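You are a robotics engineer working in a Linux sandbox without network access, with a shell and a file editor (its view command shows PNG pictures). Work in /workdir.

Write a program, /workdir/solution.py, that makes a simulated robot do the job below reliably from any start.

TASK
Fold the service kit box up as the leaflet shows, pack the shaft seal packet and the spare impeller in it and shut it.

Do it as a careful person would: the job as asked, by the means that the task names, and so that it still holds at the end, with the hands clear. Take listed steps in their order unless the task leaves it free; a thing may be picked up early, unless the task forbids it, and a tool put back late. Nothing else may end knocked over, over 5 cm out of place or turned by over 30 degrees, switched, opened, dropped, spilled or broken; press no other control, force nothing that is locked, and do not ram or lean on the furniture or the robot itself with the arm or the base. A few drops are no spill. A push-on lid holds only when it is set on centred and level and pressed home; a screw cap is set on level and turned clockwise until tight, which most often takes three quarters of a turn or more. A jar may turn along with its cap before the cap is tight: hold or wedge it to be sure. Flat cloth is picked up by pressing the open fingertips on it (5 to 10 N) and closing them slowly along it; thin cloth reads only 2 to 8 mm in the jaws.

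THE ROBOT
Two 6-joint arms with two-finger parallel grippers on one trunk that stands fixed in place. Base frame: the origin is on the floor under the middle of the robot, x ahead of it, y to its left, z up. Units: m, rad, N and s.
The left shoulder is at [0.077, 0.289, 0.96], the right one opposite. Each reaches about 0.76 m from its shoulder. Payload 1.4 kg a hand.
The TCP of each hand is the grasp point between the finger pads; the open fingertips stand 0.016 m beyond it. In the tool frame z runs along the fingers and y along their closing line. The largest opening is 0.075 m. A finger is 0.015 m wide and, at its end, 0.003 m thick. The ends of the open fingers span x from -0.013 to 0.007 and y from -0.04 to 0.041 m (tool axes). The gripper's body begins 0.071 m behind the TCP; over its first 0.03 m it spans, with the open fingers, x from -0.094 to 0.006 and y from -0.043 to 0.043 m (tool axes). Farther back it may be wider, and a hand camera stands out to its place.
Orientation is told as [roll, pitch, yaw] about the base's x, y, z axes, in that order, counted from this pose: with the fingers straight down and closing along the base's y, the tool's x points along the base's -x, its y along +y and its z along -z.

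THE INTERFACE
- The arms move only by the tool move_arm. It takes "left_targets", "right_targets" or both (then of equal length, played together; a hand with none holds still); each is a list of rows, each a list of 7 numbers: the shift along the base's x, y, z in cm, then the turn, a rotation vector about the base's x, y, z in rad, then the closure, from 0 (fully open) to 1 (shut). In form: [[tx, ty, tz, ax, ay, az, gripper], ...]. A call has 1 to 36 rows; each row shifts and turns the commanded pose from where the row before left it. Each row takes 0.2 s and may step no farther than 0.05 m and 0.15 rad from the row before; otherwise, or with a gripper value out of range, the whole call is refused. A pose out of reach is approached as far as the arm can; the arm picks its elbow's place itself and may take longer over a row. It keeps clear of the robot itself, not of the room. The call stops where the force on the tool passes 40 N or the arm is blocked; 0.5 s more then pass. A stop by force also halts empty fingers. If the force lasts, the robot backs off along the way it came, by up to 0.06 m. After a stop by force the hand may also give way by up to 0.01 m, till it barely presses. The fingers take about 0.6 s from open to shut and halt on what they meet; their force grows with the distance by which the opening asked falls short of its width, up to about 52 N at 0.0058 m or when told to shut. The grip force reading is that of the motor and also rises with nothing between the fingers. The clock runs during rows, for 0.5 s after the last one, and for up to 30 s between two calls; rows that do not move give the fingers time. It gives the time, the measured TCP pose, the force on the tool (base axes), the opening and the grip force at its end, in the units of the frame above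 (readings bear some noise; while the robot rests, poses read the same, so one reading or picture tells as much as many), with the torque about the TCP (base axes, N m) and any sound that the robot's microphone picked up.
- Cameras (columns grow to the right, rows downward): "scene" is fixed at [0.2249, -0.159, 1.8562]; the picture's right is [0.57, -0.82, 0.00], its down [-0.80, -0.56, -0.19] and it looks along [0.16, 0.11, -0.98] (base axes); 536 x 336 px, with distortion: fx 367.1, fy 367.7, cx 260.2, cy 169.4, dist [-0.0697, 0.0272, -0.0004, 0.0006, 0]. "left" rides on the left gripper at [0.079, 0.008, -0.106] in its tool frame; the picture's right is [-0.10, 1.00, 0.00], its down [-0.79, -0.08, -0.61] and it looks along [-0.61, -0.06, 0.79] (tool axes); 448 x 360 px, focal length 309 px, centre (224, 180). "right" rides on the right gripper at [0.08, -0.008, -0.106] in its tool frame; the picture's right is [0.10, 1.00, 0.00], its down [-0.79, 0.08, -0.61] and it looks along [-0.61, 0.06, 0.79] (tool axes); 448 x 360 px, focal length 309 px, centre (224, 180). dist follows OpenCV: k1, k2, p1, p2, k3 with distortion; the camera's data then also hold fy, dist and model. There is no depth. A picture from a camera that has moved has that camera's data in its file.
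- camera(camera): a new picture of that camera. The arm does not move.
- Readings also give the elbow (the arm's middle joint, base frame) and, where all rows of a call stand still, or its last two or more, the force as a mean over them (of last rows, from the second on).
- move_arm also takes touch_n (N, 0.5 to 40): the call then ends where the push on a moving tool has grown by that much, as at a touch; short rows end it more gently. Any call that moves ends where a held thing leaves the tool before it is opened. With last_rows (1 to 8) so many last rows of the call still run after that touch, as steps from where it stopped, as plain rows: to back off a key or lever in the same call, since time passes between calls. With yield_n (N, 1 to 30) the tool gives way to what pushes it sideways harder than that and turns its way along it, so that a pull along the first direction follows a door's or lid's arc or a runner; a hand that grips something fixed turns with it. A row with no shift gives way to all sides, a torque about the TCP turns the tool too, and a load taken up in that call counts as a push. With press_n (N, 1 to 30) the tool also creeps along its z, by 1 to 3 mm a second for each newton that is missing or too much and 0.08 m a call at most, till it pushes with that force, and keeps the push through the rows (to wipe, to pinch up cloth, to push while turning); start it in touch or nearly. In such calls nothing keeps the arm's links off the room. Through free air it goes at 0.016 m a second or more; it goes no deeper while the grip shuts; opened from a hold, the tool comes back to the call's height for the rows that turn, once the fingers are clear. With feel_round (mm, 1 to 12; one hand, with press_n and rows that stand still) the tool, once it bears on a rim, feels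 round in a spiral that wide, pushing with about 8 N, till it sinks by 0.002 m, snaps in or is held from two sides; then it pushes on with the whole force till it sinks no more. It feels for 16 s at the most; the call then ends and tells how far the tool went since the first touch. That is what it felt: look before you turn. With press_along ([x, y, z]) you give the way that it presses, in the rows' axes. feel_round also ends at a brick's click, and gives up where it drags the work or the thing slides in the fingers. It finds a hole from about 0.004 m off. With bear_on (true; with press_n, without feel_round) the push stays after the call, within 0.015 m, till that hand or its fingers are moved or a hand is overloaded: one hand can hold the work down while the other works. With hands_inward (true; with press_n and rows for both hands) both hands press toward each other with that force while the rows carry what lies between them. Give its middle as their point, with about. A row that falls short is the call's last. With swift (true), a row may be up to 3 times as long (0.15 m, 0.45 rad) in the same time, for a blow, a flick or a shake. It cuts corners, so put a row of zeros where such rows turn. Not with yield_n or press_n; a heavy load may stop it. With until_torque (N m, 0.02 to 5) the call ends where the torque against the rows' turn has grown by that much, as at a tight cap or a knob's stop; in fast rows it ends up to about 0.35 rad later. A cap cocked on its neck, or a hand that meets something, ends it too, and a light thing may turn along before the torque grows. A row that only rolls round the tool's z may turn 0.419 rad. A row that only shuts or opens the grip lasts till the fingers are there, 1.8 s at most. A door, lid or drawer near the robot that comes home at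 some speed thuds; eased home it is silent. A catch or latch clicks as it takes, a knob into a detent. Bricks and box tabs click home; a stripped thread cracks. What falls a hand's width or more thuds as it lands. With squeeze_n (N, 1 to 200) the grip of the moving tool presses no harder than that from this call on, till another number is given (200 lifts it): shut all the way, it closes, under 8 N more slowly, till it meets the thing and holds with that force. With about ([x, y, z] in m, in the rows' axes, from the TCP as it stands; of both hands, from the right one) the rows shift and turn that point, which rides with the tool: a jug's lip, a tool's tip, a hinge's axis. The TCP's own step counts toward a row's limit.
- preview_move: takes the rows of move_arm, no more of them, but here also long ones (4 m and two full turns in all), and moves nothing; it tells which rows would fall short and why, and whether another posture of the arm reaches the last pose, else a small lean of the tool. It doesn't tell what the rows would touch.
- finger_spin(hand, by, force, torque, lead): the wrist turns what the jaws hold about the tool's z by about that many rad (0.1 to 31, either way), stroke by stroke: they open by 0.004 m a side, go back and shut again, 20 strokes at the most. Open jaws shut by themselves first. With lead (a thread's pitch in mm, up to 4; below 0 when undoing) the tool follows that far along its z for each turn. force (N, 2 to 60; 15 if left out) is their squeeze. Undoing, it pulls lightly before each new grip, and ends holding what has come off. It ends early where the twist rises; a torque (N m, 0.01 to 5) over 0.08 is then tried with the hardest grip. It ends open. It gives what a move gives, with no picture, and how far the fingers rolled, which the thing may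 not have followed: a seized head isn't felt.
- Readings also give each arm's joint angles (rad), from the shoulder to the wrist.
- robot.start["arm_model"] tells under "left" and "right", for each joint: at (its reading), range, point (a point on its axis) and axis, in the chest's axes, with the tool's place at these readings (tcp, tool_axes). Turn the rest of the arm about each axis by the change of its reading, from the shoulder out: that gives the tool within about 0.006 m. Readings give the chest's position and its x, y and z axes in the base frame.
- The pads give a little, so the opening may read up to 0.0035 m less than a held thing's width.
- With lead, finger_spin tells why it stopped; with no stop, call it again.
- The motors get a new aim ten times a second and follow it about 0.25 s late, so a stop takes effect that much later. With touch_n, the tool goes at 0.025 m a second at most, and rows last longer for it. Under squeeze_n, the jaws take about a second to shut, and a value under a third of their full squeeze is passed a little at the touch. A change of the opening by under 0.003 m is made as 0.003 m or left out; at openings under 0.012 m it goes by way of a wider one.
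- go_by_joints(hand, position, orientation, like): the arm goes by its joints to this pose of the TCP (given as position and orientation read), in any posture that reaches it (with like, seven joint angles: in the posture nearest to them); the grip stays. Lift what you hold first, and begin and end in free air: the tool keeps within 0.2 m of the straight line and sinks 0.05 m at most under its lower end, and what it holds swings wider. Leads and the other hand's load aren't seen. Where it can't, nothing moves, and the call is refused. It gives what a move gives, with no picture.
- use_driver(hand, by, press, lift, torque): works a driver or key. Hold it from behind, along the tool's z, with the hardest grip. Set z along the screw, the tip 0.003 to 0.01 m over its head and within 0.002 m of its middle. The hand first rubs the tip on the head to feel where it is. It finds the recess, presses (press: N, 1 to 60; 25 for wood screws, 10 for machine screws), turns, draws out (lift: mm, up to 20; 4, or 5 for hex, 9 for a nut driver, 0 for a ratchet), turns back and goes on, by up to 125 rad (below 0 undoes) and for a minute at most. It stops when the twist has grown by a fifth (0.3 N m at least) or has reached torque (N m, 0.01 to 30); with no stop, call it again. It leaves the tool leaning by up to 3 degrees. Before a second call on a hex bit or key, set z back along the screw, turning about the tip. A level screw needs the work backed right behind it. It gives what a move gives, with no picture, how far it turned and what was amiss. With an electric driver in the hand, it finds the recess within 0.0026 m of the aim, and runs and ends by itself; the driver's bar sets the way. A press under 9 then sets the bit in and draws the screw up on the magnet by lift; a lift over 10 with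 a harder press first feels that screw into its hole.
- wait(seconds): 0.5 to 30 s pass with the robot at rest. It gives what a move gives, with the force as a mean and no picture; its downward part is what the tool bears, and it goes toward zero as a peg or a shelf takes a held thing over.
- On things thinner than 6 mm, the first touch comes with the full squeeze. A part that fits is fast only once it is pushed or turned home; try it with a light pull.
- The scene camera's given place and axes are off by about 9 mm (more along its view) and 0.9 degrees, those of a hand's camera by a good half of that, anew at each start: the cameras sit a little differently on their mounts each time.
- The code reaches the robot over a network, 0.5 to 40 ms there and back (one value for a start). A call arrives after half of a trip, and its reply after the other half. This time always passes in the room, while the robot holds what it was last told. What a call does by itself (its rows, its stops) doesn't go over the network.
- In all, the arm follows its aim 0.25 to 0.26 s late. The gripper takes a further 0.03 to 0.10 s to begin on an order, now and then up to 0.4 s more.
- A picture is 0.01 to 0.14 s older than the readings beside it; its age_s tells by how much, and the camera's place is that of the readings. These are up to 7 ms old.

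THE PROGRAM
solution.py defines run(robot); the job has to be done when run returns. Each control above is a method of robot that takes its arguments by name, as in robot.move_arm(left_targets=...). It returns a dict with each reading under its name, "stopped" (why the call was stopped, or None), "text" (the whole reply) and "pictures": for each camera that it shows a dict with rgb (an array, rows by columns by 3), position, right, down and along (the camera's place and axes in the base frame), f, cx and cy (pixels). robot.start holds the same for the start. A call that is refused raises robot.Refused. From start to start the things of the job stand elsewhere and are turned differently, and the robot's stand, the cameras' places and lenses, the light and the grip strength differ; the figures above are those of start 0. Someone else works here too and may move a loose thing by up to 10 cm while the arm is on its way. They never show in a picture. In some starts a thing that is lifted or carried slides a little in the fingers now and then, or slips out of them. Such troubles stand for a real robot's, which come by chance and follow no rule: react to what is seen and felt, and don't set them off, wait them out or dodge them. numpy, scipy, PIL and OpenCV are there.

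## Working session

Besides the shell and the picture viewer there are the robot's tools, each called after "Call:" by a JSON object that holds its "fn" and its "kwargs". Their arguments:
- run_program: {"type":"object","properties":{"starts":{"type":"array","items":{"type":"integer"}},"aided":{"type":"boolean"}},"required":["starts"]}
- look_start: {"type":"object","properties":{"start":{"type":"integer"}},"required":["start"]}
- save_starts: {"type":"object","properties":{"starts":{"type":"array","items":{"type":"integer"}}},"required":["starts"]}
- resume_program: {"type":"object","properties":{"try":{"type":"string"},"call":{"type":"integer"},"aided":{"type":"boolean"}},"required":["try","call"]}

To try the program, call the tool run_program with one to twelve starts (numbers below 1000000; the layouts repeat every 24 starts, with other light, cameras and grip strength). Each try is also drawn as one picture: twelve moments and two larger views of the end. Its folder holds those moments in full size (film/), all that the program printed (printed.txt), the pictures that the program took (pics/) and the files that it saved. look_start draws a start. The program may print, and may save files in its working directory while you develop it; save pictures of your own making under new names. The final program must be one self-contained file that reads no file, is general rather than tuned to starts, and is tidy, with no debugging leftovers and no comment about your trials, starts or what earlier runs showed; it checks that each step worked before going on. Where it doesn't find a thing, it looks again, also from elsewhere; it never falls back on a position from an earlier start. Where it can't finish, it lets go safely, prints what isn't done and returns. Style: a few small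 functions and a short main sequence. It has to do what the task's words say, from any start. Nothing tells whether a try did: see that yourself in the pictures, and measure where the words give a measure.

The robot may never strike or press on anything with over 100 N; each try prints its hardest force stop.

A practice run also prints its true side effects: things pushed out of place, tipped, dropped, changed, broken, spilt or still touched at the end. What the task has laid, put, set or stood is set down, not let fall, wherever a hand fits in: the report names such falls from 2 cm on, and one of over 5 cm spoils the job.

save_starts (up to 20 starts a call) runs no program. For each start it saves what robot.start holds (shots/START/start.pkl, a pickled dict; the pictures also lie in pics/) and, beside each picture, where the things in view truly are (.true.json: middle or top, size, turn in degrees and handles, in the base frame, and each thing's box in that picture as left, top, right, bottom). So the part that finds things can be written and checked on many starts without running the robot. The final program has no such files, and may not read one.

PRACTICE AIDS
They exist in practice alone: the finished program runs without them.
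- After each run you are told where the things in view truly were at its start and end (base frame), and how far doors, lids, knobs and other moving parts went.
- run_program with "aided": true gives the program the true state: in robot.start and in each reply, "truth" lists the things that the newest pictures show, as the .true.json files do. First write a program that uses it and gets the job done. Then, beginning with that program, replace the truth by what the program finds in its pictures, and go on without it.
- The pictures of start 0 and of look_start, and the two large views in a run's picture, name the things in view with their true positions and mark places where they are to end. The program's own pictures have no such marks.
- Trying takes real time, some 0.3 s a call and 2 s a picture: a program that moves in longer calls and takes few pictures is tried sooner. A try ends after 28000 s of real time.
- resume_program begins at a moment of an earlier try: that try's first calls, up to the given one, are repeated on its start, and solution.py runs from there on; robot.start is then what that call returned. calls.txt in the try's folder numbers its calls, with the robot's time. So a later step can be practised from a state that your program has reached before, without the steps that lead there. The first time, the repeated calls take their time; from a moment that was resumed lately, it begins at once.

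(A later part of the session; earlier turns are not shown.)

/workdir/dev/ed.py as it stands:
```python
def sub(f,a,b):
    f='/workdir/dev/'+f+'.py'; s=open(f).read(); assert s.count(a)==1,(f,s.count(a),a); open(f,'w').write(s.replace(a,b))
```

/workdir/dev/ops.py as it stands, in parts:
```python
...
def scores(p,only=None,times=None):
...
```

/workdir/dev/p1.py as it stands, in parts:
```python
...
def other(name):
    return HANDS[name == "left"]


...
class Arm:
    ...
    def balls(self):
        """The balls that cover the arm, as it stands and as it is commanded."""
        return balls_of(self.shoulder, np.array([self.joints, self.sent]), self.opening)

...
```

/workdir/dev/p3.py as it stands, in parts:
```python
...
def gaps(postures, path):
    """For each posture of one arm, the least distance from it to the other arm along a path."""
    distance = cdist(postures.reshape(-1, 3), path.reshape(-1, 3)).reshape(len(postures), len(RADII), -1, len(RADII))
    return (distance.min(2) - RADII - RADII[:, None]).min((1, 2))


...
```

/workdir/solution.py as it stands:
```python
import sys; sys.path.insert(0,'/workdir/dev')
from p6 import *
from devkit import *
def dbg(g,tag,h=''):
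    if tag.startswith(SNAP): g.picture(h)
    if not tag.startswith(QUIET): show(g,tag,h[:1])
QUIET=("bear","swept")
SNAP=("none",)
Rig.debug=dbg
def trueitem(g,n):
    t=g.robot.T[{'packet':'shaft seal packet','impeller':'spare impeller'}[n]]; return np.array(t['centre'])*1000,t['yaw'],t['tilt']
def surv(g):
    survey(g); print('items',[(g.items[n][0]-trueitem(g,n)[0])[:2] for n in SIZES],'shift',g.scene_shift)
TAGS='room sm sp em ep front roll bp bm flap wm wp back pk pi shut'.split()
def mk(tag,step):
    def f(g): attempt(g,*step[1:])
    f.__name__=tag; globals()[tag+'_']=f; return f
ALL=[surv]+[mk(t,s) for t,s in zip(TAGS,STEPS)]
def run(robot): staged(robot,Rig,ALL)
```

View /workdir/dev/out/m.png

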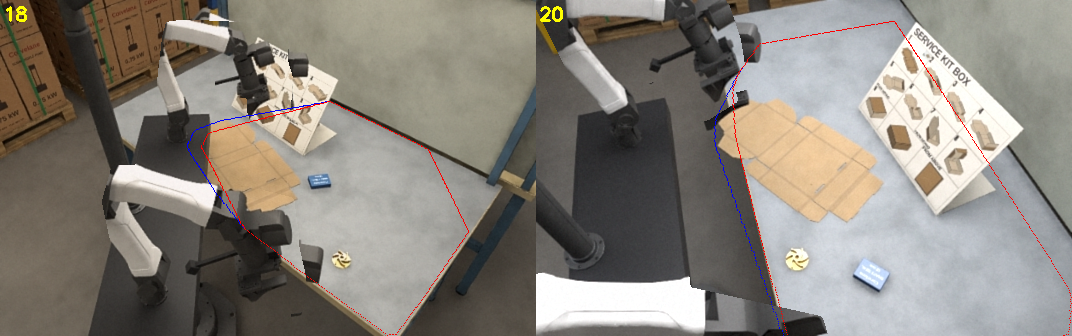

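```bash
cd /workdir/dev; python - <<'EOF'
from ed import sub
sub('p3','''        scores.append(score + np.minimum(gaps(balls[:, 0], rig.arms[other(name)].balls()) / 10 - 3, 0))''','''        gap = gaps(balls[:, 0], rig.arms[other(name)].balls())
        scores.append(score + np.minimum(gap / 10 - 3, 0) - np.array(choices)[:, 1] / 100)''')
EOF
cd ..; python dev/dry.py 113_start77_back pk pi shut 2>&1 | cut -c1-150 | tail -4; rm -rf runs/0[0-9][0-9]_*/pics.pkl; df -h /workdir | tail -1
```

```text
left 0.92 (0, 180, 0)
right 0.98 (0, 0, 0)
peer right 0.98 [195.   0.]
== shut 0.6 82
/dev/vda        252G  3.4G   78G   5% /
```

Call:
{"fn": "run_program", "kwargs": {"starts": [18,20,8,4,0,3,6,7,9,14,15,22], "aided": true}}

```text
start 18: the program ran to its end; ended at 267 s after 130 calls; force stops 0; side effects: none; picture: runs/114_start18/film.png
truly, at the start (base frame, m): service kit box middle [0.305, 0.233, 0.741], turned 27.0 degrees; shaft seal packet middle [0.545, 0.174, 0.749], turned -173.0 degrees; service kit box inside top [0.304, 0.234, 0.743], turned 27.0 degrees; spare impeller middle [0.567, -0.144, 0.748], turned 110.0 degrees; service kit box right side middle [0.405, 0.285, 0.741], turned to -0.0 degrees (shut 90.0, open 0.0); service kit box right back ear middle [0.358, 0.376, 0.741], turned to 0.0 degrees (shut 90.0, open 0.0); service kit box back wall middle [0.257, 0.324, 0.741], turned to -0.0 degrees (shut 90.0, open 0.0); service kit box right front ear middle [0.452, 0.194, 0.741], turned to -0.0 degrees (shut 90.0, open 0.0); service kit box front wall middle [0.352, 0.141, 0.741], turned to -0.0 degrees (shut 90.0, open 0.0); service kit box right lid wing middle [0.301, 0.461, 0.741], turned to 0.0 degrees (shut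 90.0, open 0.0); service kit box lid middle [0.212, 0.411, 0.741], turned to 0.0 degrees (shut 90.0, open 0.0); leaflet middle [0.445, 0.536, 0.873], turned -51.0 degrees; service kit box wall top middle [0.366, 0.114, 0.741], turned to -0.0 degrees (shut 90.0, open 0.0); service kit box left side middle [0.204, 0.18, 0.741], turned to -0.0 degrees (shut 90.0, open 0.0); service kit box left back ear middle [0.157, 0.272, 0.741], turned to 0.0 degrees (shut 90.0, open 0.0); service kit box inner wall middle [0.38, 0.088, 0.741], turned to -0.0 degrees (shut 90.0, open 0.0)
truly, at the end (base frame, m): service kit box middle [0.305, 0.233, 0.741], turned 27.0 degrees; shaft seal packet middle [0.538, -0.005, 0.749], turned -172.0 degrees; spare impeller middle [0.586, -0.297, 0.748], turned 50.0 degrees; service kit box inner wall middle [0.38, 0.088, 0.741], turned to -0.0 degrees (shut 90.0, open 0.0); service kit box back wall middle [0.257, 0.324, 0.741], turned to -0.0 degrees (shut 90.0, open 0.0); service kit box right back ear middle [0.358, 0.376, 0.741], turned to 0.0 degrees (shut 90.0, open 0.0); service kit box wall top middle [0.366, 0.114, 0.741], turned to -0.0 degrees (shut 90.0, open 0.0); service kit box right side middle [0.405, 0.285, 0.741], turned to -0.0 degrees (shut 90.0, open 0.0); service kit box right front ear middle [0.452, 0.194, 0.741], turned to -0.0 degrees (shut 90.0, open 0.0); service kit box lid middle [0.212, 0.411, 0.741], turned to 0.0 degrees (shut 90.0, open 0.0); service kit box right lid wing middle [0.301, 0.461, 0.741], turned to 0.0 degrees (shut 90.0, open 0.0); service kit box front wall middle [0.352, 0.141, 0.741], turned to -0.0 degrees (shut 90.0, open 0.0); service kit box left back ear middle [0.157, 0.272, 0.741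], turned to 0.0 degrees (shut 90.0, open 0.0); service kit box left side middle [0.204, 0.18, 0.741], turned to -0.0 degrees (shut 90.0, open 0.0); leaflet middle [0.445, 0.536, 0.873], turned -51.0 degrees; service kit box lid flap middle [0.169, 0.494, 0.741], turned to 0.0 degrees (shut 90.0, open 0.0)
truly, parts that move: service kit box right side turns from 90 (shut) to 0 (open) degrees: -0 at the start, -0 to -0 on the way, -0 at the end; service kit box right back ear turns from 90 (shut) to 0 (open) degrees: 0 at the start, 0 to 0 on the way, 0 at the end; service kit box back wall turns from 90 (shut) to 0 (open) degrees: -0 at the start, -0 to -0 on the way, -0 at the end; service kit box right front ear turns from 90 (shut) to 0 (open) degrees: -0 at the start, -0 to -0 on the way, -0 at the end; service kit box front wall turns from 90 (shut) to 0 (open) degrees: -0 at the start, -0 to -0 on the way, -0 at the end; service kit box right lid wing turns from 90 (shut) to 0 (open) degrees: 0 at the start, 0 to 0 on the way, 0 at the end; service kit box lid turns from 90 (shut) to 0 (open) degrees: 0 at the start, 0 to 0 on the way, 0 at the end; service kit box wall top turns from 90 (shut) to 0 (open) degrees: -0 at the start, -0 to -0 on the way, -0 at the end

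start 20: the program ran to its end; ended at 1185 s after 603 calls; force stops 0; side effects: none; picture: runs/114_start20/film.png
truly, at the start (base frame, m): service kit box middle [0.52, 0.179, 0.741], turned 33.0 degrees; shaft seal packet middle [0.563, -0.173, 0.749], turned 131.0 degrees; service kit box inside top [0.519, 0.18, 0.743], turned 33.0 degrees; spare impeller middle [0.408, -0.087, 0.748], turned 178.0 degrees; service kit box left back ear middle [0.369, 0.202, 0.741], turned to 0.0 degrees (shut 90.0, open 0.0); service kit box left lid wing middle [0.322, 0.293, 0.741], turned to 0.0 degrees (shut 90.0, open 0.0); service kit box left side middle [0.426, 0.116, 0.741], turned to -0.0 degrees (shut 90.0, open 0.0); service kit box back wall middle [0.463, 0.265, 0.741], turned to -0.0 degrees (shut 90.0, open 0.0); service kit box lid middle [0.41, 0.347, 0.741], turned to -0.0 degrees (shut 90.0, open 0.0); service kit box left front ear middle [0.482, 0.031, 0.741], turned to -0.0 degrees (shut 90.0, open 0.0); service kit box lid flap middle [0.358, 0.425, 0.741], turned to 0.0 degrees (shut 90.0, open 0.0); service kit box right lid wing middle [0.493, 0.406, 0.741], turned to 0.0 degrees (shut 90.0, open 0.0); service kit box front wall middle [0.577, 0.092, 0.741], turned to -0.0 degrees (shut 90.0, open 0.0); service kit box right back ear middle [0.558, 0.326, 0.741], turned to 0.0 degrees (shut 90.0, open 0.0); service kit box wall top middle [0.593, 0.067, 0.741], turned to -0.0 degrees (shut 90.0, open 0.0); service kit box right side middle [0.615, 0.241, 0.741], turned to -0.0 degrees (shut 90.0, open 0.0)
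truly, at the end (base frame, m): service kit box middle [0.415, 0.028, 0.741], turned 10.0 degrees; shaft seal packet middle [0.439, 0.036, 0.752], turned -170.0 degrees; service kit box inside top [0.415, 0.03, 0.743], turned 10.0 degrees; spare impeller middle [0.375, 0.024, 0.751], turned 161.0 degrees; service kit box left back ear middle [0.346, 0.09, 0.768], turned to 89.5 degrees (shut 90.0, open 0.0); service kit box back wall middle [0.401, 0.104, 0.768], turned to 87.8 degrees (shut 90.0, open 0.0); service kit box right back ear middle [0.458, 0.111, 0.768], turned to 89.5 degrees (shut 90.0, open 0.0); service kit box wall top middle [0.429, -0.044, 0.795], turned to 85.0 degrees (shut 90.0, open 0.0); service kit box lid middle [0.414, 0.035, 0.791], turned to 94.8 degrees (shut 90.0, open 0.0); service kit box front wall middle [0.429, -0.048, 0.768], turned to 89.5 degrees (shut 90.0, open 0.0); service kit box left lid wing middle [0.336, 0.018, 0.771], turned to 95.4 degrees (shut 90.0, open 0.0); service kit box inner wall middle [0.428, -0.041, 0.769], turned to 94.2 degrees (shut 90.0, open 0.0); service kit box left side middle [0.33, 0.012, 0.768], turned to 90.3 degrees (shut 90.0, open 0.0); service kit box lid flap middle [0.427, -0.036, 0.766], turned to 85.0 degrees (shut 90.0, open 0.0); service kit box right lid wing middle [0.493, 0.047, 0.771], turned to 94.5 degrees (shut 90.0, open 0.0); service kit box right side middle [0.5, 0.044, 0.768], turned to 89.7 degrees (shut 90.0, open 0.0)
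truly, parts that move: service kit box left back ear turns from 90 (shut) to 0 (open) degrees: 0 at the start, -53.4 to 148.4 on the way, 89.5 at the end; service kit box left lid wing turns from 90 (shut) to 0 (open) degrees: 0 at the start, 0 to 166.1 on the way, 95.4 at the end; service kit box left side turns from 90 (shut) to 0 (open) degrees: -0 at the start, -0.1 to 153.4 on the way, 90.3 at the end; service kit box back wall turns from 90 (shut) to 0 (open) degrees: -0 at the start, -1 to 90.5 on the way, 87.8 at the end; service kit box lid turns from 90 (shut) to 0 (open) degrees: -0 at the start, -0.6 to 94.8 on the way, 94.8 at the end; service kit box left front ear turns from 90 (shut) to 0 (open) degrees: -0 at the start, -53.5 to 147.3 on the way, 89.6 at the end; service kit box lid flap turns from 90 (shut) to 0 (open) degrees: 0 at the start, 0 to 99.9 on the way, 85 at the end; service kit box right lid wing turns from 90 (shut) to 0 (open) degrees: 0 at the start, 0 to 164 on the way, 94.5 at the end

start 8: the program ran to its end; ended at 886 s after 443 calls; force stops 0; side effects: kit box lid is still touched; kit box right dust is still touched; picture: runs/114_start8/film.png
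truly, at the start (base frame, m): service kit box middle [0.388, 0.226, 0.741], turned 28.0 degrees; shaft seal packet middle [0.597, 0.011, 0.749], turned 83.0 degrees; service kit box inside top [0.387, 0.227, 0.743], turned 28.0 degrees; spare impeller middle [0.521, -0.056, 0.748], turned 74.0 degrees; service kit box left side middle [0.288, 0.172, 0.741], turned to -0.0 degrees (shut 90.0, open 0.0); service kit box left back ear middle [0.24, 0.263, 0.741], turned to 0.0 degrees (shut 90.0, open 0.0); service kit box back wall middle [0.34, 0.317, 0.741], turned to -0.0 degrees (shut 90.0, open 0.0); service kit box left front ear middle [0.337, 0.082, 0.741], turned to -0.0 degrees (shut 90.0, open 0.0); service kit box front wall middle [0.437, 0.135, 0.741], turned to -0.0 degrees (shut 90.0, open 0.0); service kit box wall top middle [0.451, 0.108, 0.741], turned to -0.0 degrees (shut 90.0, open 0.0); service kit box right side middle [0.488, 0.279, 0.741], turned to -0.0 degrees (shut 90.0, open 0.0); service kit box left lid wing middle [0.202, 0.358, 0.741], turned to 0.0 degrees (shut 90.0, open 0.0); service kit box lid middle [0.293, 0.403, 0.741], turned to 0.0 degrees (shut 90.0, open 0.0); service kit box right back ear middle [0.44, 0.369, 0.741], turned to 0.0 degrees (shut 90.0, open 0.0); service kit box inner wall middle [0.465, 0.082, 0.741], turned to -0.0 degrees (shut 90.0, open 0.0); service kit box right front ear middle [0.536, 0.188, 0.741], turned to -0.0 degrees (shut 90.0, open 0.0)
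truly, at the end (base frame, m): service kit box middle [0.514, 0.021, 0.742], turned 37.0 degrees; shaft seal packet middle [0.597, -0.152, 0.749], turned 84.0 degrees; service kit box inside top [0.513, 0.022, 0.743], turned 37.0 degrees; spare impeller middle [0.695, -0.245, 0.748], turned 44.0 degrees; service kit box lid middle [0.393, 0.182, 0.741], turned to 0.0 degrees (shut 90.0, open 0.0); service kit box right lid wing middle [0.473, 0.246, 0.742], turned to 1.7 degrees (shut 90.0, open 0.0); service kit box left lid wing middle [0.328, 0.136, 0.762], turned to 97.2 degrees (shut 90.0, open 0.0); service kit box lid flap middle [0.341, 0.25, 0.758], turned to 49.5 degrees (shut 90.0, open 0.0); service kit box back wall middle [0.452, 0.103, 0.741], turned to -0.1 degrees (shut 90.0, open 0.0); service kit box left back ear middle [0.424, 0.046, 0.768], turned to 87.9 degrees (shut 90.0, open 0.0); service kit box right back ear middle [0.514, 0.117, 0.769], turned to 83.8 degrees (shut 90.0, open 0.0); service kit box left side middle [0.445, -0.031, 0.768], turned to 89.7 degrees (shut 90.0, open 0.0); service kit box right side middle [0.584, 0.073, 0.768], turned to 89.0 degrees (shut 90.0, open 0.0); service kit box inner wall middle [0.556, -0.035, 0.769], turned to 93.4 degrees (shut 90.0, open 0.0); service kit box wall top middle [0.559, -0.038, 0.795], turned to 85.8 degrees (shut 90.0, open 0.0); service kit box front wall middle [0.561, -0.04, 0.768], turned to 89.5 degrees (shut 90.0, open 0.0)
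truly, parts that move: service kit box left side turns from 90 (shut) to 0 (open) degrees: -0 at the start, -0.1 to 147.9 on the way, 89.7 at the end; service kit box left back ear turns from 90 (shut) to 0 (open) degrees: 0 at the start, -32.3 to 148 on the way, 87.9 at the end; service kit box back wall turns from 90 (shut) to 0 (open) degrees: -0 at the start, -1.7 to 0.3 on the way, -0.1 at the end; service kit box left front ear turns from 90 (shut) to 0 (open) degrees: -0 at the start, -32.3 to 147.8 on the way, 89.6 at the end; service kit box front wall turns from 90 (shut) to 0 (open) degrees: -0 at the start, -0 to 90.5 on the way, 89.5 at the end; service kit box wall top turns from 90 (shut) to 0 (open) degrees: -0 at the start, -0 to 97.7 on the way, 85.8 at the end; service kit box right side turns from 90 (shut) to 0 (open) degrees: -0 at the start, -0 to 159.7 on the way, 89 at the end; service kit box left lid wing turns from 90 (shut) to 0 (open) degrees: 0 at the start, 0 to 169.5 on the way, 97.2 at the end

start 4: the program ran to its end; ended at 1736 s after 736 calls; force stops 0; side effects: none; picture: runs/114_start4/film.png
truly, at the start (base frame, m): service kit box middle [0.439, 0.086, 0.741], turned 70.0 degrees; shaft seal packet middle [0.528, -0.173, 0.749], turned 122.0 degrees; service kit box inside top [0.437, 0.086, 0.743], turned 70.0 degrees; spare impeller middle [0.729, -0.173, 0.748], turned -75.0 degrees; service kit box back wall middle [0.342, 0.121, 0.741], turned to -0.0 degrees (shut 90.0, open 0.0); service kit box right back ear middle [0.381, 0.227, 0.741], turned to 0.0 degrees (shut 90.0, open 0.0); service kit box right lid wing middle [0.281, 0.252, 0.741], turned to 0.0 degrees (shut 90.0,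 open 0.0); service kit box lid middle [0.25, 0.154, 0.741], turned to -0.0 degrees (shut 90.0, open 0.0); service kit box right side middle [0.477, 0.192, 0.741], turned to -0.0 degrees (shut 90.0, open 0.0); service kit box left back ear middle [0.304, 0.014, 0.741], turned to 0.0 degrees (shut 90.0, open 0.0); service kit box left lid wing middle [0.212, 0.059, 0.741], turned to 0.0 degrees (shut 90.0, open 0.0); service kit box lid flap middle [0.162, 0.186, 0.741], turned to -0.0 degrees (shut 90.0, open 0.0); service kit box left side middle [0.4, -0.021, 0.741], turned to -0.0 degrees (shut 90.0, open 0.0); service kit box front wall middle [0.536, 0.05, 0.741], turned to -0.0 degrees (shut 90.0, open 0.0); service kit box right front ear middle [0.574, 0.157, 0.741], turned to -0.0 degrees (shut 90.0, open 0.0); service kit box wall top middle [0.564, 0.04, 0.741], turned to -0.0 degrees (shut 90.0, open 0.0)
truly, at the end (base frame, m): service kit box middle [0.416, 0.026, 0.741], turned 14.0 degrees; shaft seal packet middle [0.448, 0.036, 0.752], turned -168.0 degrees; service kit box inside top [0.415, 0.028, 0.743], turned 14.0 degrees; spare impeller middle [0.376, 0.018, 0.751], turned -76.0 degrees; service kit box lid middle [0.391, 0.124, 0.852], turned to 51.0 degrees (shut 90.0, open 0.0); service kit box lid flap middle [0.397, 0.102, 0.941], turned to 21.9 degrees (shut 90.0, open 0.0); service kit box left lid wing middle [0.318, 0.084, 0.852], turned to 92.6 degrees (shut 90.0, open 0.0); service kit box right lid wing middle [0.473, 0.123, 0.852], turned to 98.7 degrees (shut 90.0, open 0.0); service kit box back wall middle [0.393, 0.118, 0.761], turned to 48.3 degrees (shut 90.0, open 0.0); service kit box left back ear middle [0.342, 0.085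, 0.768], turned to 88.2 degrees (shut 90.0, open 0.0); service kit box right back ear middle [0.453, 0.113, 0.768], turned to 86.4 degrees (shut 90.0, open 0.0); service kit box wall top middle [0.433, -0.045, 0.795], turned to 87.4 degrees (shut 90.0, open 0.0); service kit box front wall middle [0.434, -0.048, 0.768], turned to 89.5 degrees (shut 90.0, open 0.0); service kit box inner wall middle [0.433, -0.041, 0.769], turned to 91.8 degrees (shut 90.0, open 0.0); leaflet middle [0.651, 0.378, 0.873], turned -28.0 degrees; service kit box left side middle [0.332, 0.005, 0.768], turned to 90.1 degrees (shut 90.0, open 0.0)
truly, parts that move: service kit box back wall turns from 90 (shut) to 0 (open) degrees: -0 at the start, -1 to 90.5 on the way, 48.3 at the end; service kit box right back ear turns from 90 (shut) to 0 (open) degrees: 0 at the start, -69.4 to 141.8 on the way, 86.4 at the end; service kit box right lid wing turns from 90 (shut) to 0 (open) degrees: 0 at the start, 0 to 172 on the way, 98.7 at the end; service kit box lid turns from 90 (shut) to 0 (open) degrees: -0 at the start, -0.4 to 88.1 on the way, 51 at the end; service kit box right side turns from 90 (shut) to 0 (open) degrees: -0 at the start, -0 to 158.3 on the way, 89.2 at the end; service kit box left back ear turns from 90 (shut) to 0 (open) degrees: 0 at the start, -60.9 to 148.1 on the way, 88.2 at the end; service kit box left lid wing turns from 90 (shut) to 0 (open) degrees: 0 at the start, -0.1 to 160.4 on the way, 92.6 at the end; service kit box lid flap turns from 90 (shut) to 0 (open) degrees: -0 at the start, -0 to 82.6 on the way, 21.9 at the end

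start 0: the program ran to its end; ended at 1439 s after 701 calls; force stops 0; side effects: none; picture: runs/114_start0/film.png
truly, at the start (base frame, m): service kit box middle [0.338, 0.105, 0.741], turned 45.0 degrees; shaft seal packet middle [0.613, -0.237, 0.749], turned -173.0 degrees; service kit box inside top [0.337, 0.106, 0.743], turned 45.0 degrees; spare impeller middle [0.562, -0.062, 0.748], turned 34.0 degrees; service kit box back wall middle [0.265, 0.177, 0.741], turned to -0.0 degrees (shut 90.0, open 0.0); service kit box left side middle [0.259, 0.024, 0.741], turned to -0.0 degrees (shut 90.0, open 0.0); service kit box front wall middle [0.412, 0.032, 0.741], turned to -0.0 degrees (shut 90.0, open 0.0); service kit box right side middle [0.418, 0.185, 0.741], turned to -0.0 degrees (shut 90.0, open 0.0); service kit box left back ear middle [0.186, 0.096, 0.741], turned to 0.0 degrees (shut 90.0, open 0.0); service kit box right back ear middle [0.344, 0.257, 0.741], turned to 0.0 degrees (shut 90.0, open 0.0); service kit box wall top middle [0.433, 0.011, 0.741], turned to -0.0 degrees (shut 90.0, open 0.0); service kit box left front ear middle [0.332, -0.048, 0.741], turned to -0.0 degrees (shut 90.0, open 0.0); service kit box right front ear middle [0.491, 0.113, 0.741], turned to -0.0 degrees (shut 90.0, open 0.0); service kit box inner wall middle [0.454, -0.009, 0.741], turned to -0.0 degrees (shut 90.0, open 0.0); service kit box lid middle [0.195, 0.246, 0.741], turned to 0.0 degrees (shut 90.0, open 0.0); service kit box left lid wing middle [0.121, 0.175, 0.741], turned to 0.0 degrees (shut 90.0, open 0.0)
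truly, at the end (base frame, m): service kit box middle [0.423, -0.02, 0.741], turned 12.0 degrees; shaft seal packet middle [0.457, -0.008, 0.752], turned -171.0 degrees; service kit box inside top [0.423, -0.018, 0.743], turned 12.0 degrees; spare impeller middle [0.385, -0.027, 0.751], turned 19.0 degrees; service kit box wall top middle [0.439, -0.092, 0.795], turned to 86.6 degrees (shut 90.0, open 0.0); service kit box inner wall middle [0.438, -0.088, 0.769], turned to 92.6 degrees (shut 90.0, open 0.0); service kit box front wall middle [0.439, -0.095, 0.768], turned to 89.5 degrees (shut 90.0, open 0.0); service kit box right side middle [0.508, -0.002, 0.768], turned to 89.1 degrees (shut 90.0, open 0.0); service kit box left side middle [0.338, -0.038, 0.768], turned to 89.0 degrees (shut 90.0, open 0.0); service kit box right back ear middle [0.464, 0.066, 0.768], turned to 85.1 degrees (shut 90.0, open 0.0); service kit box left back ear middle [0.352, 0.041, 0.768], turned to 87.9 degrees (shut 90.0, open 0.0); service kit box right lid wing middle [0.483, 0.097, 0.85], turned to 89.2 degrees (shut 90.0, open 0.0); service kit box left lid wing middle [0.321, 0.063, 0.85], turned to 85.9 degrees (shut 90.0, open 0.0); service kit box lid middle [0.398, 0.1, 0.846], turned to 49.2 degrees (shut 90.0, open 0.0); service kit box lid flap middle [0.399, 0.097, 0.938], turned to 19.8 degrees (shut 90.0, open 0.0); service kit box back wall middle [0.403, 0.076, 0.758], turned to 38.0 degrees (shut 90.0, open 0.0)
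truly, parts that move: service kit box back wall turns from 90 (shut) to 0 (open) degrees: -0 at the start, -2.5 to 90.5 on the way, 38 at the end; service kit box left side turns from 90 (shut) to 0 (open) degrees: -0 at the start, -0 to 158 on the way, 89 at the end; service kit box front wall turns from 90 (shut) to 0 (open) degrees: -0 at the start, -0 to 90.5 on the way, 89.5 at the end; service kit box right side turns from 90 (shut) to 0 (open) degrees: -0 at the start, -0 to 148.4 on the way, 89.1 at the end; service kit box left back ear turns from 90 (shut) to 0 (open) degrees: 0 at the start, -68.8 to 147.9 on the way, 87.9 at the end; service kit box right back ear turns from 90 (shut) to 0 (open) degrees: 0 at the start, -34.1 to 140.9 on the way, 85.1 at the end; service kit box wall top turns from 90 (shut) to 0 (open) degrees: -0 at the start, -0.2 to 98.5 on the way, 86.6 at the end; service kit box left front ear turns from 90 (shut) to 0 (open) degrees: -0 at the start, -66.9 to 147.8 on the way, 89.6 at the end

start 3: the program ran to its end; ended at 1228 s after 627 calls; force stops 0; side effects: none; picture: runs/114_start3/film.png
truly, at the start (base frame, m): service kit box middle [0.377, 0.13, 0.741], turned 60.0 degrees; shaft seal packet middle [0.538, -0.136, 0.749], turned -14.0 degrees; service kit box inside top [0.376, 0.13, 0.743], turned 60.0 degrees; spare impeller middle [0.641, -0.002, 0.748], turned -165.0 degrees; service kit box back wall middle [0.287, 0.181, 0.741], turned to -0.0 degrees (shut 90.0, open 0.0); service kit box left back ear middle [0.232, 0.082, 0.741], turned to 0.0 degrees (shut 90.0, open 0.0); service kit box left side middle [0.321, 0.031, 0.741], turned to -0.0 degrees (shut 90.0, open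 0.0); service kit box lid middle [0.202, 0.229, 0.741], turned to 0.0 degrees (shut 90.0, open 0.0); service kit box right back ear middle [0.344, 0.278, 0.741], turned to 0.0 degrees (shut 90.0, open 0.0); service kit box left lid wing middle [0.149, 0.141, 0.741], turned to 0.0 degrees (shut 90.0, open 0.0); service kit box right side middle [0.433, 0.228, 0.741], turned to -0.0 degrees (shut 90.0, open 0.0); service kit box right lid wing middle [0.25, 0.319, 0.741], turned to 0.0 degrees (shut 90.0, open 0.0); service kit box front wall middle [0.467, 0.079, 0.741], turned to -0.0 degrees (shut 90.0, open 0.0); service kit box left front ear middle [0.411, -0.019, 0.741], turned to -0.0 degrees (shut 90.0, open 0.0); service kit box wall top middle [0.493, 0.064, 0.741], turned to -0.0 degrees (shut 90.0, open 0.0); service kit box lid flap middle [0.121, 0.275, 0.741], turned to 0.0 degrees (shut 90.0, open 0.0)
truly, at the end (base frame, m): service kit box middle [0.436, -0.001, 0.741], turned 12.0 degrees; shaft seal packet middle [0.465, 0.011, 0.752], turned 10.0 degrees; service kit box inside top [0.435, 0.0, 0.743], turned 12.0 degrees; spare impeller middle [0.403, -0.002, 0.751], turned -179.0 degrees; service kit box wall top middle [0.451, -0.073, 0.795], turned to 86.0 degrees (shut 90.0, open 0.0); service kit box inner wall middle [0.45, -0.069, 0.769], turned to 93.2 degrees (shut 90.0, open 0.0); service kit box front wall middle [0.452, -0.076, 0.768], turned to 89.5 degrees (shut 90.0, open 0.0); service kit box right side middle [0.521, 0.017, 0.768], turned to 89.2 degrees (shut 90.0, open 0.0); service kit box left side middle [0.351, -0.019, 0.768], turned to 90.0 degrees (shut 90.0, open 0.0); service kit box right back ear middle [0.476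, 0.085, 0.768], turned to 84.9 degrees (shut 90.0, open 0.0); service kit box right lid wing middle [0.495, 0.117, 0.848], turned to 86.7 degrees (shut 90.0, open 0.0); service kit box left back ear middle [0.364, 0.059, 0.768], turned to 88.2 degrees (shut 90.0, open 0.0); service kit box lid middle [0.41, 0.119, 0.844], turned to 51.4 degrees (shut 90.0, open 0.0); service kit box left lid wing middle [0.335, 0.083, 0.848], turned to 94.5 degrees (shut 90.0, open 0.0); service kit box lid flap middle [0.41, 0.116, 0.936], turned to 20.2 degrees (shut 90.0, open 0.0); service kit box back wall middle [0.415, 0.095, 0.757], turned to 35.8 degrees (shut 90.0, open 0.0)
truly, parts that move: service kit box back wall turns from 90 (shut) to 0 (open) degrees: -0 at the start, -0.9 to 90.5 on the way, 35.8 at the end; service kit box left back ear turns from 90 (shut) to 0 (open) degrees: 0 at the start, -49.5 to 148.4 on the way, 88.2 at the end; service kit box left side turns from 90 (shut) to 0 (open) degrees: -0 at the start, -0 to 152.2 on the way, 90 at the end; service kit box lid turns from 90 (shut) to 0 (open) degrees: 0 at the start, -0.4 to 88 on the way, 51.4 at the end; service kit box right back ear turns from 90 (shut) to 0 (open) degrees: 0 at the start, -62.6 to 142 on the way, 84.9 at the end; service kit box left lid wing turns from 90 (shut) to 0 (open) degrees: 0 at the start, 0 to 164.5 on the way, 94.5 at the end; service kit box right side turns from 90 (shut) to 0 (open) degrees: -0 at the start, -0 to 156.3 on the way, 89.2 at the end; service kit box right lid wing turns from 90 (shut) to 0 (open) degrees: 0 at the start, 0 to 171.2 on the way, 86.7 at the end

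start 6: the program ran to its end; ended at 1525 s after 795 calls; force stops 0; side effects: kit impeller on the floor; kit seal on the floor; picture: runs/114_start6/film.png
truly, at the start (base frame, m): service kit box middle [0.407, 0.17, 0.741], turned 81.0 degrees; shaft seal packet middle [0.666, 0.104, 0.749], turned -34.0 degrees; service kit box inside top [0.405, 0.17, 0.743], turned 81.0 degrees; spare impeller middle [0.67, -0.058, 0.748], turned 103.0 degrees; service kit box back wall middle [0.305, 0.185, 0.741], turned to -0.0 degrees (shut 90.0, open 0.0); service kit box right back ear middle [0.323, 0.297, 0.741], turned to 0.0 degrees (shut 90.0, open 0.0); service kit box right side middle [0.424, 0.282, 0.741], turned to -0.0 degrees (shut 90.0, open 0.0); service kit box lid middle [0.208, 0.2, 0.741], turned to -0.0 degrees (shut 90.0, open 0.0); service kit box left back ear middle [0.288, 0.074, 0.741], turned to 0.0 degrees (shut 90.0, open 0.0); service kit box right lid wing middle [0.22, 0.302, 0.741], turned to 0.0 degrees (shut 90.0, open 0.0); service kit box left side middle [0.39, 0.058, 0.741], turned to -0.0 degrees (shut 90.0, open 0.0); service kit box left lid wing middle [0.189, 0.1, 0.741], turned to 0.0 degrees (shut 90.0, open 0.0); service kit box front wall middle [0.509, 0.154, 0.741], turned to -0.0 degrees (shut 90.0, open 0.0); service kit box right front ear middle [0.525, 0.266, 0.741], turned to -0.0 degrees (shut 90.0, open 0.0); service kit box wall top middle [0.538, 0.149, 0.741], turned to -0.0 degrees (shut 90.0, open 0.0); service kit box left front ear middle [0.491, 0.042, 0.741], turned to -0.0 degrees (shut 90.0, open 0.0)
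truly, at the end (base frame, m): service kit box middle [0.765, 0.042, 0.117], turned -44.0 degrees; shaft seal packet middle [0.218, -0.468, 0.009], turned 169.0 degrees; service kit box inside top [0.766, 0.043, 0.115], turned -44.0 degrees
truly, parts that move: service kit box back wall turns from 90 (shut) to 0 (open) degrees: -0 at the start, -1.2 to 90.5 on the way, 53.8 at the end; service kit box right back ear turns from 90 (shut) to 0 (open) degrees: 0 at the start, -49.7 to 142.6 on the way, 86.6 at the end; service kit box right side turns from 90 (shut) to 0 (open) degrees: -0 at the start, -0 to 152.4 on the way, 88.8 at the end; service kit box lid turns from 90 (shut) to 0 (open) degrees: -0 at the start, -0.5 to 87.9 on the way, 63 at the end; service kit box left back ear turns from 90 (shut) to 0 (open) degrees: 0 at the start, -37.2 to 147.7 on the way, 87.8 at the end; service kit box right lid wing turns from 90 (shut) to 0 (open) degrees: 0 at the start, 0 to 168.7 on the way, 78.4 at the end; service kit box left side turns from 90 (shut) to 0 (open) degrees: -0 at the start, -0.1 to 149 on the way, 90.2 at the end; service kit box left lid wing turns from 90 (shut) to 0 (open) degrees: 0 at the start, 0 to 160.2 on the way, 89.7 at the end

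start 7: the program ran to its end; ended at 1430 s after 740 calls; force stops 0; side effects: none; picture: runs/114_start7/film.png
truly, at the start (base frame, m): service kit box middle [0.505, 0.152, 0.741], turned 30.0 degrees; shaft seal packet middle [0.485, -0.172, 0.749], turned 76.0 degrees; service kit box inside top [0.504, 0.154, 0.743], turned 30.0 degrees; spare impeller middle [0.357, -0.129, 0.748], turned -65.0 degrees; service kit box lid flap middle [0.358, 0.408, 0.741], turned to 0.0 degrees (shut 90.0, open 0.0); service kit box left lid wing middle [0.314, 0.279, 0.741], turned to 0.0 degrees (shut 90.0, open 0.0); service kit box lid middle [0.405, 0.327, 0.741], turned to 0.0 degrees (shut 90.0, open 0.0); service kit box right lid wing middle [0.492, 0.381, 0.741], turned to 0.0 degrees (shut 90.0, open 0.0); service kit box left back ear middle [0.356, 0.185, 0.741], turned to 0.0 degrees (shut 90.0, open 0.0); service kit box back wall middle [0.453, 0.242, 0.741], turned to -0.0 degrees (shut 90.0, open 0.0); service kit box right back ear middle [0.552, 0.297, 0.741], turned to 0.0 degrees (shut 90.0, open 0.0)
truly, at the end (base frame, m): service kit box middle [0.435, -0.162, 0.741], turned 24.0 degrees; shaft seal packet middle [0.457, -0.139, 0.752], turned 21.0 degrees; service kit box inside top [0.434, -0.16, 0.743], turned 24.0 degrees; spare impeller middle [0.391, -0.161, 0.751], turned -85.0 degrees; service kit box lid flap middle [0.394, -0.072, 0.937], turned to 32.5 degrees (shut 90.0, open 0.0); service kit box lid middle [0.388, -0.058, 0.847], turned to 52.4 degrees (shut 90.0, open 0.0); service kit box right lid wing middle [0.472, -0.042, 0.85], turned to 84.9 degrees (shut 90.0, open 0.0); service kit box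 left lid wing middle [0.323, -0.11, 0.85], turned to 94.5 degrees (shut 90.0, open 0.0); service kit box back wall middle [0.395, -0.074, 0.759], turned to 40.0 degrees (shut 90.0, open 0.0); service kit box right back ear middle [0.457, -0.07, 0.769], turned to 86.7 degrees (shut 90.0, open 0.0); service kit box left back ear middle [0.352, -0.118, 0.768], turned to 87.5 degrees (shut 90.0, open 0.0); service kit box left side middle [0.356, -0.198, 0.768], turned to 89.9 degrees (shut 90.0, open 0.0); service kit box right side middle [0.514, -0.126, 0.768], turned to 88.9 degrees (shut 90.0, open 0.0); service kit box wall top middle [0.465, -0.229, 0.795], turned to 82.4 degrees (shut 90.0, open 0.0); service kit box inner wall middle [0.464, -0.225, 0.769], turned to 96.8 degrees (shut 90.0, open 0.0); service kit box front wall middle [0.467, -0.232, 0.768], turned to 89.5 degrees (shut 90.0, open 0.0)
truly, parts that move: service kit box lid flap turns from 90 (shut) to 0 (open) degrees: 0 at the start, 0 to 87.2 on the way, 32.5 at the end; service kit box left lid wing turns from 90 (shut) to 0 (open) degrees: 0 at the start, 0 to 163.7 on the way, 94.5 at the end; service kit box lid turns from 90 (shut) to 0 (open) degrees: 0 at the start, -0.4 to 87.7 on the way, 52.4 at the end; service kit box right lid wing turns from 90 (shut) to 0 (open) degrees: 0 at the start, 0 to 172 on the way, 84.9 at the end; service kit box left back ear turns from 90 (shut) to 0 (open) degrees: 0 at the start, -53.3 to 147.1 on the way, 87.5 at the end; service kit box back wall turns from 90 (shut) to 0 (open) degrees: -0 at the start, -1.7 to 90.5 on the way, 40 at the end; service kit box right back ear turns from 90 (shut) to 0 (open) degrees: 0 at the start, -69.8 to 145.6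 on the way, 86.7 at the end; service kit box left side turns from 90 (shut) to 0 (open) degrees: -0 at the start, -0 to 153.4 on the way, 89.9 at the end

start 9: the program ran to its end; ended at 873 s after 440 calls; force stops 0; side effects: none; picture: runs/114_start9/film.png
truly, at the start (base frame, m): service kit box middle [0.285, 0.142, 0.741], turned 40.0 degrees; shaft seal packet middle [0.557, -0.002, 0.749], turned -164.0 degrees; service kit box inside top [0.284, 0.143, 0.743], turned 40.0 degrees; spare impeller middle [0.445, -0.078, 0.748], turned -162.0 degrees; service kit box right side middle [0.372, 0.214, 0.741], turned to -0.0 degrees (shut 90.0, open 0.0); service kit box right back ear middle [0.307, 0.293, 0.741], turned to 0.0 degrees (shut 90.0, open 0.0); service kit box back wall middle [0.219, 0.221, 0.741], turned to -0.0 degrees (shut 90.0, open 0.0); service kit box left front ear middle [0.264, -0.009, 0.741], turned to -0.0 degrees (shut 90.0, open 0.0); service kit box right front ear middle [0.438, 0.135, 0.741], turned to -0.0 degrees (shut 90.0, open 0.0); service kit box inner wall middle [0.389, 0.017, 0.741], turned to -0.0 degrees (shut 90.0, open 0.0); service kit box right lid wing middle [0.233, 0.365, 0.741], turned to 0.0 degrees (shut 90.0, open 0.0); service kit box wall top middle [0.37, 0.04, 0.741], turned to -0.0 degrees (shut 90.0, open 0.0); service kit box front wall middle [0.351, 0.063, 0.741], turned to -0.0 degrees (shut 90.0, open 0.0); service kit box lid middle [0.157, 0.297, 0.741], turned to 0.0 degrees (shut 90.0, open 0.0); service kit box left side middle [0.198, 0.07, 0.741], turned to -0.0 degrees (shut 90.0, open 0.0); service kit box left back ear middle [0.133, 0.149, 0.741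], turned to 0.0 degrees (shut 90.0, open 0.0)
truly, at the end (base frame, m): service kit box middle [0.484, -0.01, 0.742], turned 38.0 degrees; shaft seal packet middle [0.557, -0.207, 0.749], turned -169.0 degrees; service kit box inside top [0.483, -0.009, 0.743], turned 38.0 degrees; spare impeller middle [0.626, -0.112, 0.748], turned -177.0 degrees; service kit box left lid wing middle [0.294, 0.101, 0.762], turned to 90.4 degrees (shut 90.0, open 0.0); service kit box lid middle [0.361, 0.149, 0.741], turned to 0.0 degrees (shut 90.0, open 0.0); service kit box lid flap middle [0.307, 0.218, 0.756], turned to 42.6 degrees (shut 90.0, open 0.0); service kit box right lid wing middle [0.422, 0.2, 0.762], turned to 96.1 degrees (shut 90.0, open 0.0); service kit box back wall middle [0.421, 0.072, 0.742], turned to -0.0 degrees (shut 90.0, open 0.0); service kit box left back ear middle [0.393, 0.013, 0.769], turned to 88.5 degrees (shut 90.0, open 0.0); service kit box right back ear middle [0.483, 0.086, 0.769], turned to 84.1 degrees (shut 90.0, open 0.0); service kit box left side middle [0.415, -0.063, 0.768], turned to 88.8 degrees (shut 90.0, open 0.0); service kit box right side middle [0.553, 0.043, 0.768], turned to 88.8 degrees (shut 90.0, open 0.0); leaflet middle [0.555, 0.391, 0.873], turned -41.0 degrees; service kit box inner wall middle [0.527, -0.065, 0.769], turned to 97.0 degrees (shut 90.0, open 0.0); service kit box wall top middle [0.529, -0.068, 0.795], turned to 82.2 degrees (shut 90.0, open 0.0)
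truly, parts that move: service kit box right side turns from 90 (shut) to 0 (open) degrees: -0 at the start, -0 to 158.8 on the way, 88.8 at the end; service kit box right back ear turns from 90 (shut) to 0 (open) degrees: 0 at the start, -71.4 to 142 on the way, 84.1 at the end; service kit box back wall turns from 90 (shut) to 0 (open) degrees: -0 at the start, -4.3 to 0.5 on the way, -0 at the end; service kit box left front ear turns from 90 (shut) to 0 (open) degrees: -0 at the start, -36.3 to 149.2 on the way, 89.6 at the end; service kit box right front ear turns from 90 (shut) to 0 (open) degrees: -0 at the start, -70.6 to 146.6 on the way, 89.6 at the end; service kit box inner wall turns from 90 (shut) to 0 (open) degrees: -0 at the start, -0.1 to 108.9 on the way, 97 at the end; service kit box right lid wing turns from 90 (shut) to 0 (open) degrees: 0 at the start, 0 to 165.4 on the way, 96.1 at the end; service kit box wall top turns from 90 (shut) to 0 (open) degrees: -0 at the start, -0.1 to 98.5 on the way, 82.2 at the end

start 14: the program ran to its end; ended at 859 s after 421 calls; force stops 0; side effects: none; picture: runs/114_start14/film.png
truly, at the start (base frame, m): service kit box middle [0.329, 0.16, 0.741], turned 53.0 degrees; shaft seal packet middle [0.714, 0.013, 0.749], turned -110.0 degrees; service kit box inside top [0.328, 0.161, 0.743], turned 53.0 degrees; spare impeller middle [0.527, -0.103, 0.748], turned 18.0 degrees; service kit box back wall middle [0.247, 0.223, 0.741], turned to -0.0 degrees (shut 90.0, open 0.0); service kit box right side middle [0.398, 0.25, 0.741], turned to -0.0 degrees (shut 90.0, open 0.0); service kit box right back ear middle [0.316, 0.312, 0.741], turned to 0.0 degrees (shut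 90.0, open 0.0); service kit box front wall middle [0.411, 0.097, 0.741], turned to -0.0 degrees (shut 90.0, open 0.0); service kit box lid middle [0.169, 0.282, 0.741], turned to 0.0 degrees (shut 90.0, open 0.0); service kit box right front ear middle [0.479, 0.187, 0.741], turned to -0.0 degrees (shut 90.0, open 0.0); service kit box left side middle [0.26, 0.07, 0.741], turned to -0.0 degrees (shut 90.0, open 0.0); service kit box right lid wing middle [0.229, 0.365, 0.741], turned to 0.0 degrees (shut 90.0, open 0.0); service kit box left back ear middle [0.179, 0.132, 0.741], turned to 0.0 degrees (shut 90.0, open 0.0); service kit box wall top middle [0.435, 0.079, 0.741], turned to -0.0 degrees (shut 90.0, open 0.0); service kit box inner wall middle [0.458, 0.061, 0.741], turned to -0.0 degrees (shut 90.0, open 0.0); service kit box left lid wing middle [0.105, 0.203, 0.741], turned to 0.0 degrees (shut 90.0, open 0.0)
truly, at the end (base frame, m): service kit box middle [0.484, 0.009, 0.742], turned 38.0 degrees; shaft seal packet middle [0.714, 0.013, 0.749], turned -110.0 degrees; service kit box inside top [0.483, 0.01, 0.743], turned 38.0 degrees; spare impeller middle [0.561, -0.181, 0.748], turned 19.0 degrees; service kit box left lid wing middle [0.293, 0.118, 0.762], turned to 90.9 degrees (shut 90.0, open 0.0); service kit box lid middle [0.359, 0.166, 0.741], turned to 0.0 degrees (shut 90.0, open 0.0); service kit box lid flap middle [0.304, 0.235, 0.756], turned to 41.2 degrees (shut 90.0, open 0.0); service kit box right lid wing middle [0.419, 0.218, 0.762], turned to 97.2 degrees (shut 90.0, open 0.0); service kit box back wall middle [0.42, 0.09, 0.742], turned to -0.1 degrees (shut 90.0, open 0.0); service kit box left back ear middle [0.393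, 0.031, 0.769], turned to 88.0 degrees (shut 90.0, open 0.0); service kit box right back ear middle [0.482, 0.104, 0.769], turned to 84.7 degrees (shut 90.0, open 0.0); service kit box left side middle [0.416, -0.045, 0.768], turned to 89.1 degrees (shut 90.0, open 0.0); service kit box right side middle [0.552, 0.063, 0.768], turned to 89.0 degrees (shut 90.0, open 0.0); service kit box inner wall middle [0.528, -0.046, 0.769], turned to 92.5 degrees (shut 90.0, open 0.0); service kit box left front ear middle [0.485, -0.085, 0.768], turned to 89.6 degrees (shut 90.0, open 0.0); service kit box wall top middle [0.53, -0.049, 0.795], turned to 86.7 degrees (shut 90.0, open 0.0)
truly, parts that move: service kit box back wall turns from 90 (shut) to 0 (open) degrees: -0 at the start, -2.2 to 0.5 on the way, -0.1 at the end; service kit box right side turns from 90 (shut) to 0 (open) degrees: -0 at the start, -0 to 157.7 on the way, 89 at the end; service kit box right back ear turns from 90 (shut) to 0 (open) degrees: 0 at the start, -67.6 to 142.9 on the way, 84.7 at the end; service kit box front wall turns from 90 (shut) to 0 (open) degrees: -0 at the start, -0 to 90.5 on the way, 89.5 at the end; service kit box lid turns from 90 (shut) to 0 (open) degrees: 0 at the start, -0.3 to 2.9 on the way, 0 at the end; service kit box right front ear turns from 90 (shut) to 0 (open) degrees: -0 at the start, -67.7 to 147 on the way, 89.6 at the end; service kit box left side turns from 90 (shut) to 0 (open) degrees: -0 at the start, -0 to 148.4 on the way, 89.1 at the end; service kit box right lid wing turns from 90 (shut) to 0 (open) degrees: 0 at the start, 0 to 171.7 on the way, 97.2 at the end

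start 15: the program ran to its end; ended at 1442 s after 770 calls; force stops 0; side effects: none; picture: runs/114_start15/film.png
truly, at the start (base frame, m): service kit box middle [0.514, 0.137, 0.741], turned 20.0 degrees; shaft seal packet middle [0.575, -0.131, 0.749], turned -72.0 degrees; service kit box inside top [0.514, 0.139, 0.743], turned 20.0 degrees; spare impeller middle [0.392, -0.103, 0.748], turned -92.0 degrees; service kit box left back ear middle [0.373, 0.195, 0.741], turned to 0.0 degrees (shut 90.0, open 0.0); service kit box left side middle [0.408, 0.099, 0.741], turned to -0.0 degrees (shut 90.0, open 0.0); service kit box left lid wing middle [0.348, 0.295, 0.741], turned to 0.0 degrees (shut 90.0, open 0.0); service kit box back wall middle [0.479, 0.235, 0.741], turned to -0.0 degrees (shut 90.0, open 0.0); service kit box lid middle [0.445, 0.327, 0.741], turned to 0.0 degrees (shut 90.0, open 0.0); service kit box left front ear middle [0.443, 0.002, 0.741], turned to -0.0 degrees (shut 90.0, open 0.0); service kit box front wall middle [0.549, 0.04, 0.741], turned to -0.0 degrees (shut 90.0, open 0.0); service kit box lid flap middle [0.413, 0.414, 0.741], turned to 0.0 degrees (shut 90.0, open 0.0); service kit box right back ear middle [0.585, 0.272, 0.741], turned to 0.0 degrees (shut 90.0, open 0.0); service kit box right lid wing middle [0.54, 0.365, 0.741], turned to 0.0 degrees (shut 90.0, open 0.0); service kit box wall top middle [0.56, 0.012, 0.741], turned to -0.0 degrees (shut 90.0, open 0.0); service kit box right side middle [0.62, 0.176, 0.741], turned to -0.0 degrees (shut 90.0, open 0.0)
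truly, at the end (base frame, m): service kit box middle [0.407, 0.06, 0.741], turned 3.0 degrees; shaft seal packet middle [0.438, 0.057, 0.752], turned 174.0 degrees; service kit box inside top [0.407, 0.062, 0.743], turned 3.0 degrees; spare impeller middle [0.37, 0.056, 0.751], turned -113.0 degrees; service kit box lid middle [0.403, 0.141, 0.842], turned to 73.9 degrees (shut 90.0, open 0.0); service kit box left lid wing middle [0.326, 0.118, 0.835], turned to 101.2 degrees (shut 90.0, open 0.0); service kit box lid flap middle [0.406, 0.091, 0.919], turned to 23.0 degrees (shut 90.0, open 0.0); service kit box back wall middle [0.403, 0.156, 0.76], turned to 43.9 degrees (shut 90.0, open 0.0); service kit box left side middle [0.321, 0.056, 0.768], turned to 88.9 degrees (shut 90.0, open 0.0); service kit box wall top middle [0.411, -0.013, 0.795], turned to 85.6 degrees (shut 90.0, open 0.0); service kit box front wall middle [0.411, -0.017, 0.768], turned to 89.5 degrees (shut 90.0, open 0.0); service kit box inner wall middle [0.411, -0.01, 0.769], turned to 93.6 degrees (shut 90.0, open 0.0); service kit box right side middle [0.494, 0.064, 0.768], turned to 88.9 degrees (shut 90.0, open 0.0)
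truly, parts that move: service kit box left back ear turns from 90 (shut) to 0 (open) degrees: 0 at the start, -61.1 to 172 on the way, 106.7 at the end; service kit box left side turns from 90 (shut) to 0 (open) degrees: -0 at the start, -0.1 to 155.7 on the way, 88.9 at the end; service kit box left lid wing turns from 90 (shut) to 0 (open) degrees: 0 at the start, 0 to 172 on the way, 101.2 at the end; service kit box back wall turns from 90 (shut) to 0 (open) degrees: -0 at the start, -3.1 to 90.5 on the way, 43.9 at the end; service kit box lid turns from 90 (shut) to 0 (open) degrees: 0 at the start, -0.5 to 123.9 on the way, 73.9 at the end; service kit box left front ear turns from 90 (shut) to 0 (open) degrees: -0 at the start, -61.1 to 147.9 on the way, 89.6 at the end; service kit box front wall turns from 90 (shut) to 0 (open) degrees: -0 at the start, -0.1 to 90.5 on the way, 89.5 at the end; service kit box lid flap turns from 90 (shut) to 0 (open) degrees: 0 at the start, -63 to 89.3 on the way, 23 at the end

start 22: the program ran to its end; ended at 1221 s after 604 calls; force stops 0; side effects: none; picture: runs/114_start22/film.png
truly, at the start (base frame, m): service kit box middle [0.37, 0.162, 0.741], turned 77.0 degrees; shaft seal packet middle [0.499, -0.041, 0.749], turned 20.0 degrees; service kit box inside top [0.368, 0.162, 0.743], turned 77.0 degrees; spare impeller middle [0.662, -0.001, 0.748], turned -176.0 degrees; service kit box back wall middle [0.269, 0.185, 0.741], turned to -0.0 degrees (shut 90.0, open 0.0); service kit box right side middle [0.395, 0.272, 0.741], turned to -0.0 degrees (shut 90.0, open 0.0); service kit box left side middle [0.344, 0.051, 0.741], turned to 0.0 degrees (shut 90.0, open 0.0);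 service kit box front wall middle [0.47, 0.138, 0.741], turned to -0.0 degrees (shut 90.0, open 0.0); service kit box right back ear middle [0.295, 0.295, 0.741], turned to 0.0 degrees (shut 90.0, open 0.0); service kit box left back ear middle [0.244, 0.074, 0.741], turned to 0.0 degrees (shut 90.0, open 0.0); service kit box wall top middle [0.499, 0.132, 0.741], turned to -0.0 degrees (shut 90.0, open 0.0); service kit box right front ear middle [0.495, 0.249, 0.741], turned to -0.0 degrees (shut 90.0, open 0.0); service kit box left front ear middle [0.444, 0.028, 0.741], turned to -0.0 degrees (shut 90.0, open 0.0); service kit box lid middle [0.173, 0.206, 0.741], turned to -0.0 degrees (shut 90.0, open 0.0); service kit box inner wall middle [0.528, 0.125, 0.741], turned to -0.0 degrees (shut 90.0, open 0.0); service kit box right lid wing middle [0.193, 0.307, 0.741], turned to 0.0 degrees (shut 90.0, open 0.0)
truly, at the end (base frame, m): service kit box middle [0.416, 0.046, 0.741], turned 11.0 degrees; shaft seal packet middle [0.445, 0.059, 0.752], turned 12.0 degrees; service kit box inside top [0.416, 0.048, 0.743], turned 11.0 degrees; spare impeller middle [0.377, 0.04, 0.751], turned -163.0 degrees; service kit box left back ear middle [0.346, 0.108, 0.768], turned to 89.5 degrees (shut 90.0, open 0.0); service kit box back wall middle [0.401, 0.122, 0.768], turned to 87.8 degrees (shut 90.0, open 0.0); service kit box right back ear middle [0.459, 0.129, 0.768], turned to 89.5 degrees (shut 90.0, open 0.0); leaflet middle [0.555, 0.493, 0.873], turned -32.0 degrees; service kit box lid middle [0.415, 0.053, 0.791], turned to 94.9 degrees (shut 90.0, open 0.0); service kit box left side middle [0.331, 0.03, 0.768], turned to 90.1 degrees (shut 90.0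, open 0.0); service kit box wall top middle [0.429, -0.026, 0.795], turned to 83.6 degrees (shut 90.0, open 0.0); service kit box front wall middle [0.43, -0.029, 0.768], turned to 89.5 degrees (shut 90.0, open 0.0); service kit box inner wall middle [0.429, -0.022, 0.769], turned to 95.6 degrees (shut 90.0, open 0.0); service kit box lid flap middle [0.428, -0.018, 0.766], turned to 84.9 degrees (shut 90.0, open 0.0); service kit box right lid wing middle [0.495, 0.066, 0.771], turned to 90.5 degrees (shut 90.0, open 0.0); service kit box right side middle [0.501, 0.062, 0.768], turned to 89.7 degrees (shut 90.0, open 0.0)
truly, parts that move: service kit box back wall turns from 90 (shut) to 0 (open) degrees: -0 at the start, -1.3 to 90.5 on the way, 87.8 at the end; service kit box right side turns from 90 (shut) to 0 (open) degrees: -0 at the start, -0 to 153.6 on the way, 89.7 at the end; service kit box left side turns from 90 (shut) to 0 (open) degrees: 0 at the start, -0.1 to 150.8 on the way, 90.1 at the end; service kit box front wall turns from 90 (shut) to 0 (open) degrees: -0 at the start, -0 to 90.5 on the way, 89.5 at the end; service kit box right back ear turns from 90 (shut) to 0 (open) degrees: 0 at the start, -54.5 to 143.2 on the way, 89.5 at the end; service kit box left back ear turns from 90 (shut) to 0 (open) degrees: 0 at the start, -43.9 to 148.1 on the way, 89.5 at the end; service kit box wall top turns from 90 (shut) to 0 (open) degrees: -0 at the start, -0 to 98.4 on the way, 83.6 at the end; service kit box right front ear turns from 90 (shut) to 0 (open) degrees: -0 at the start, -54.5 to 148.1 on the way, 89.6 at the end
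```

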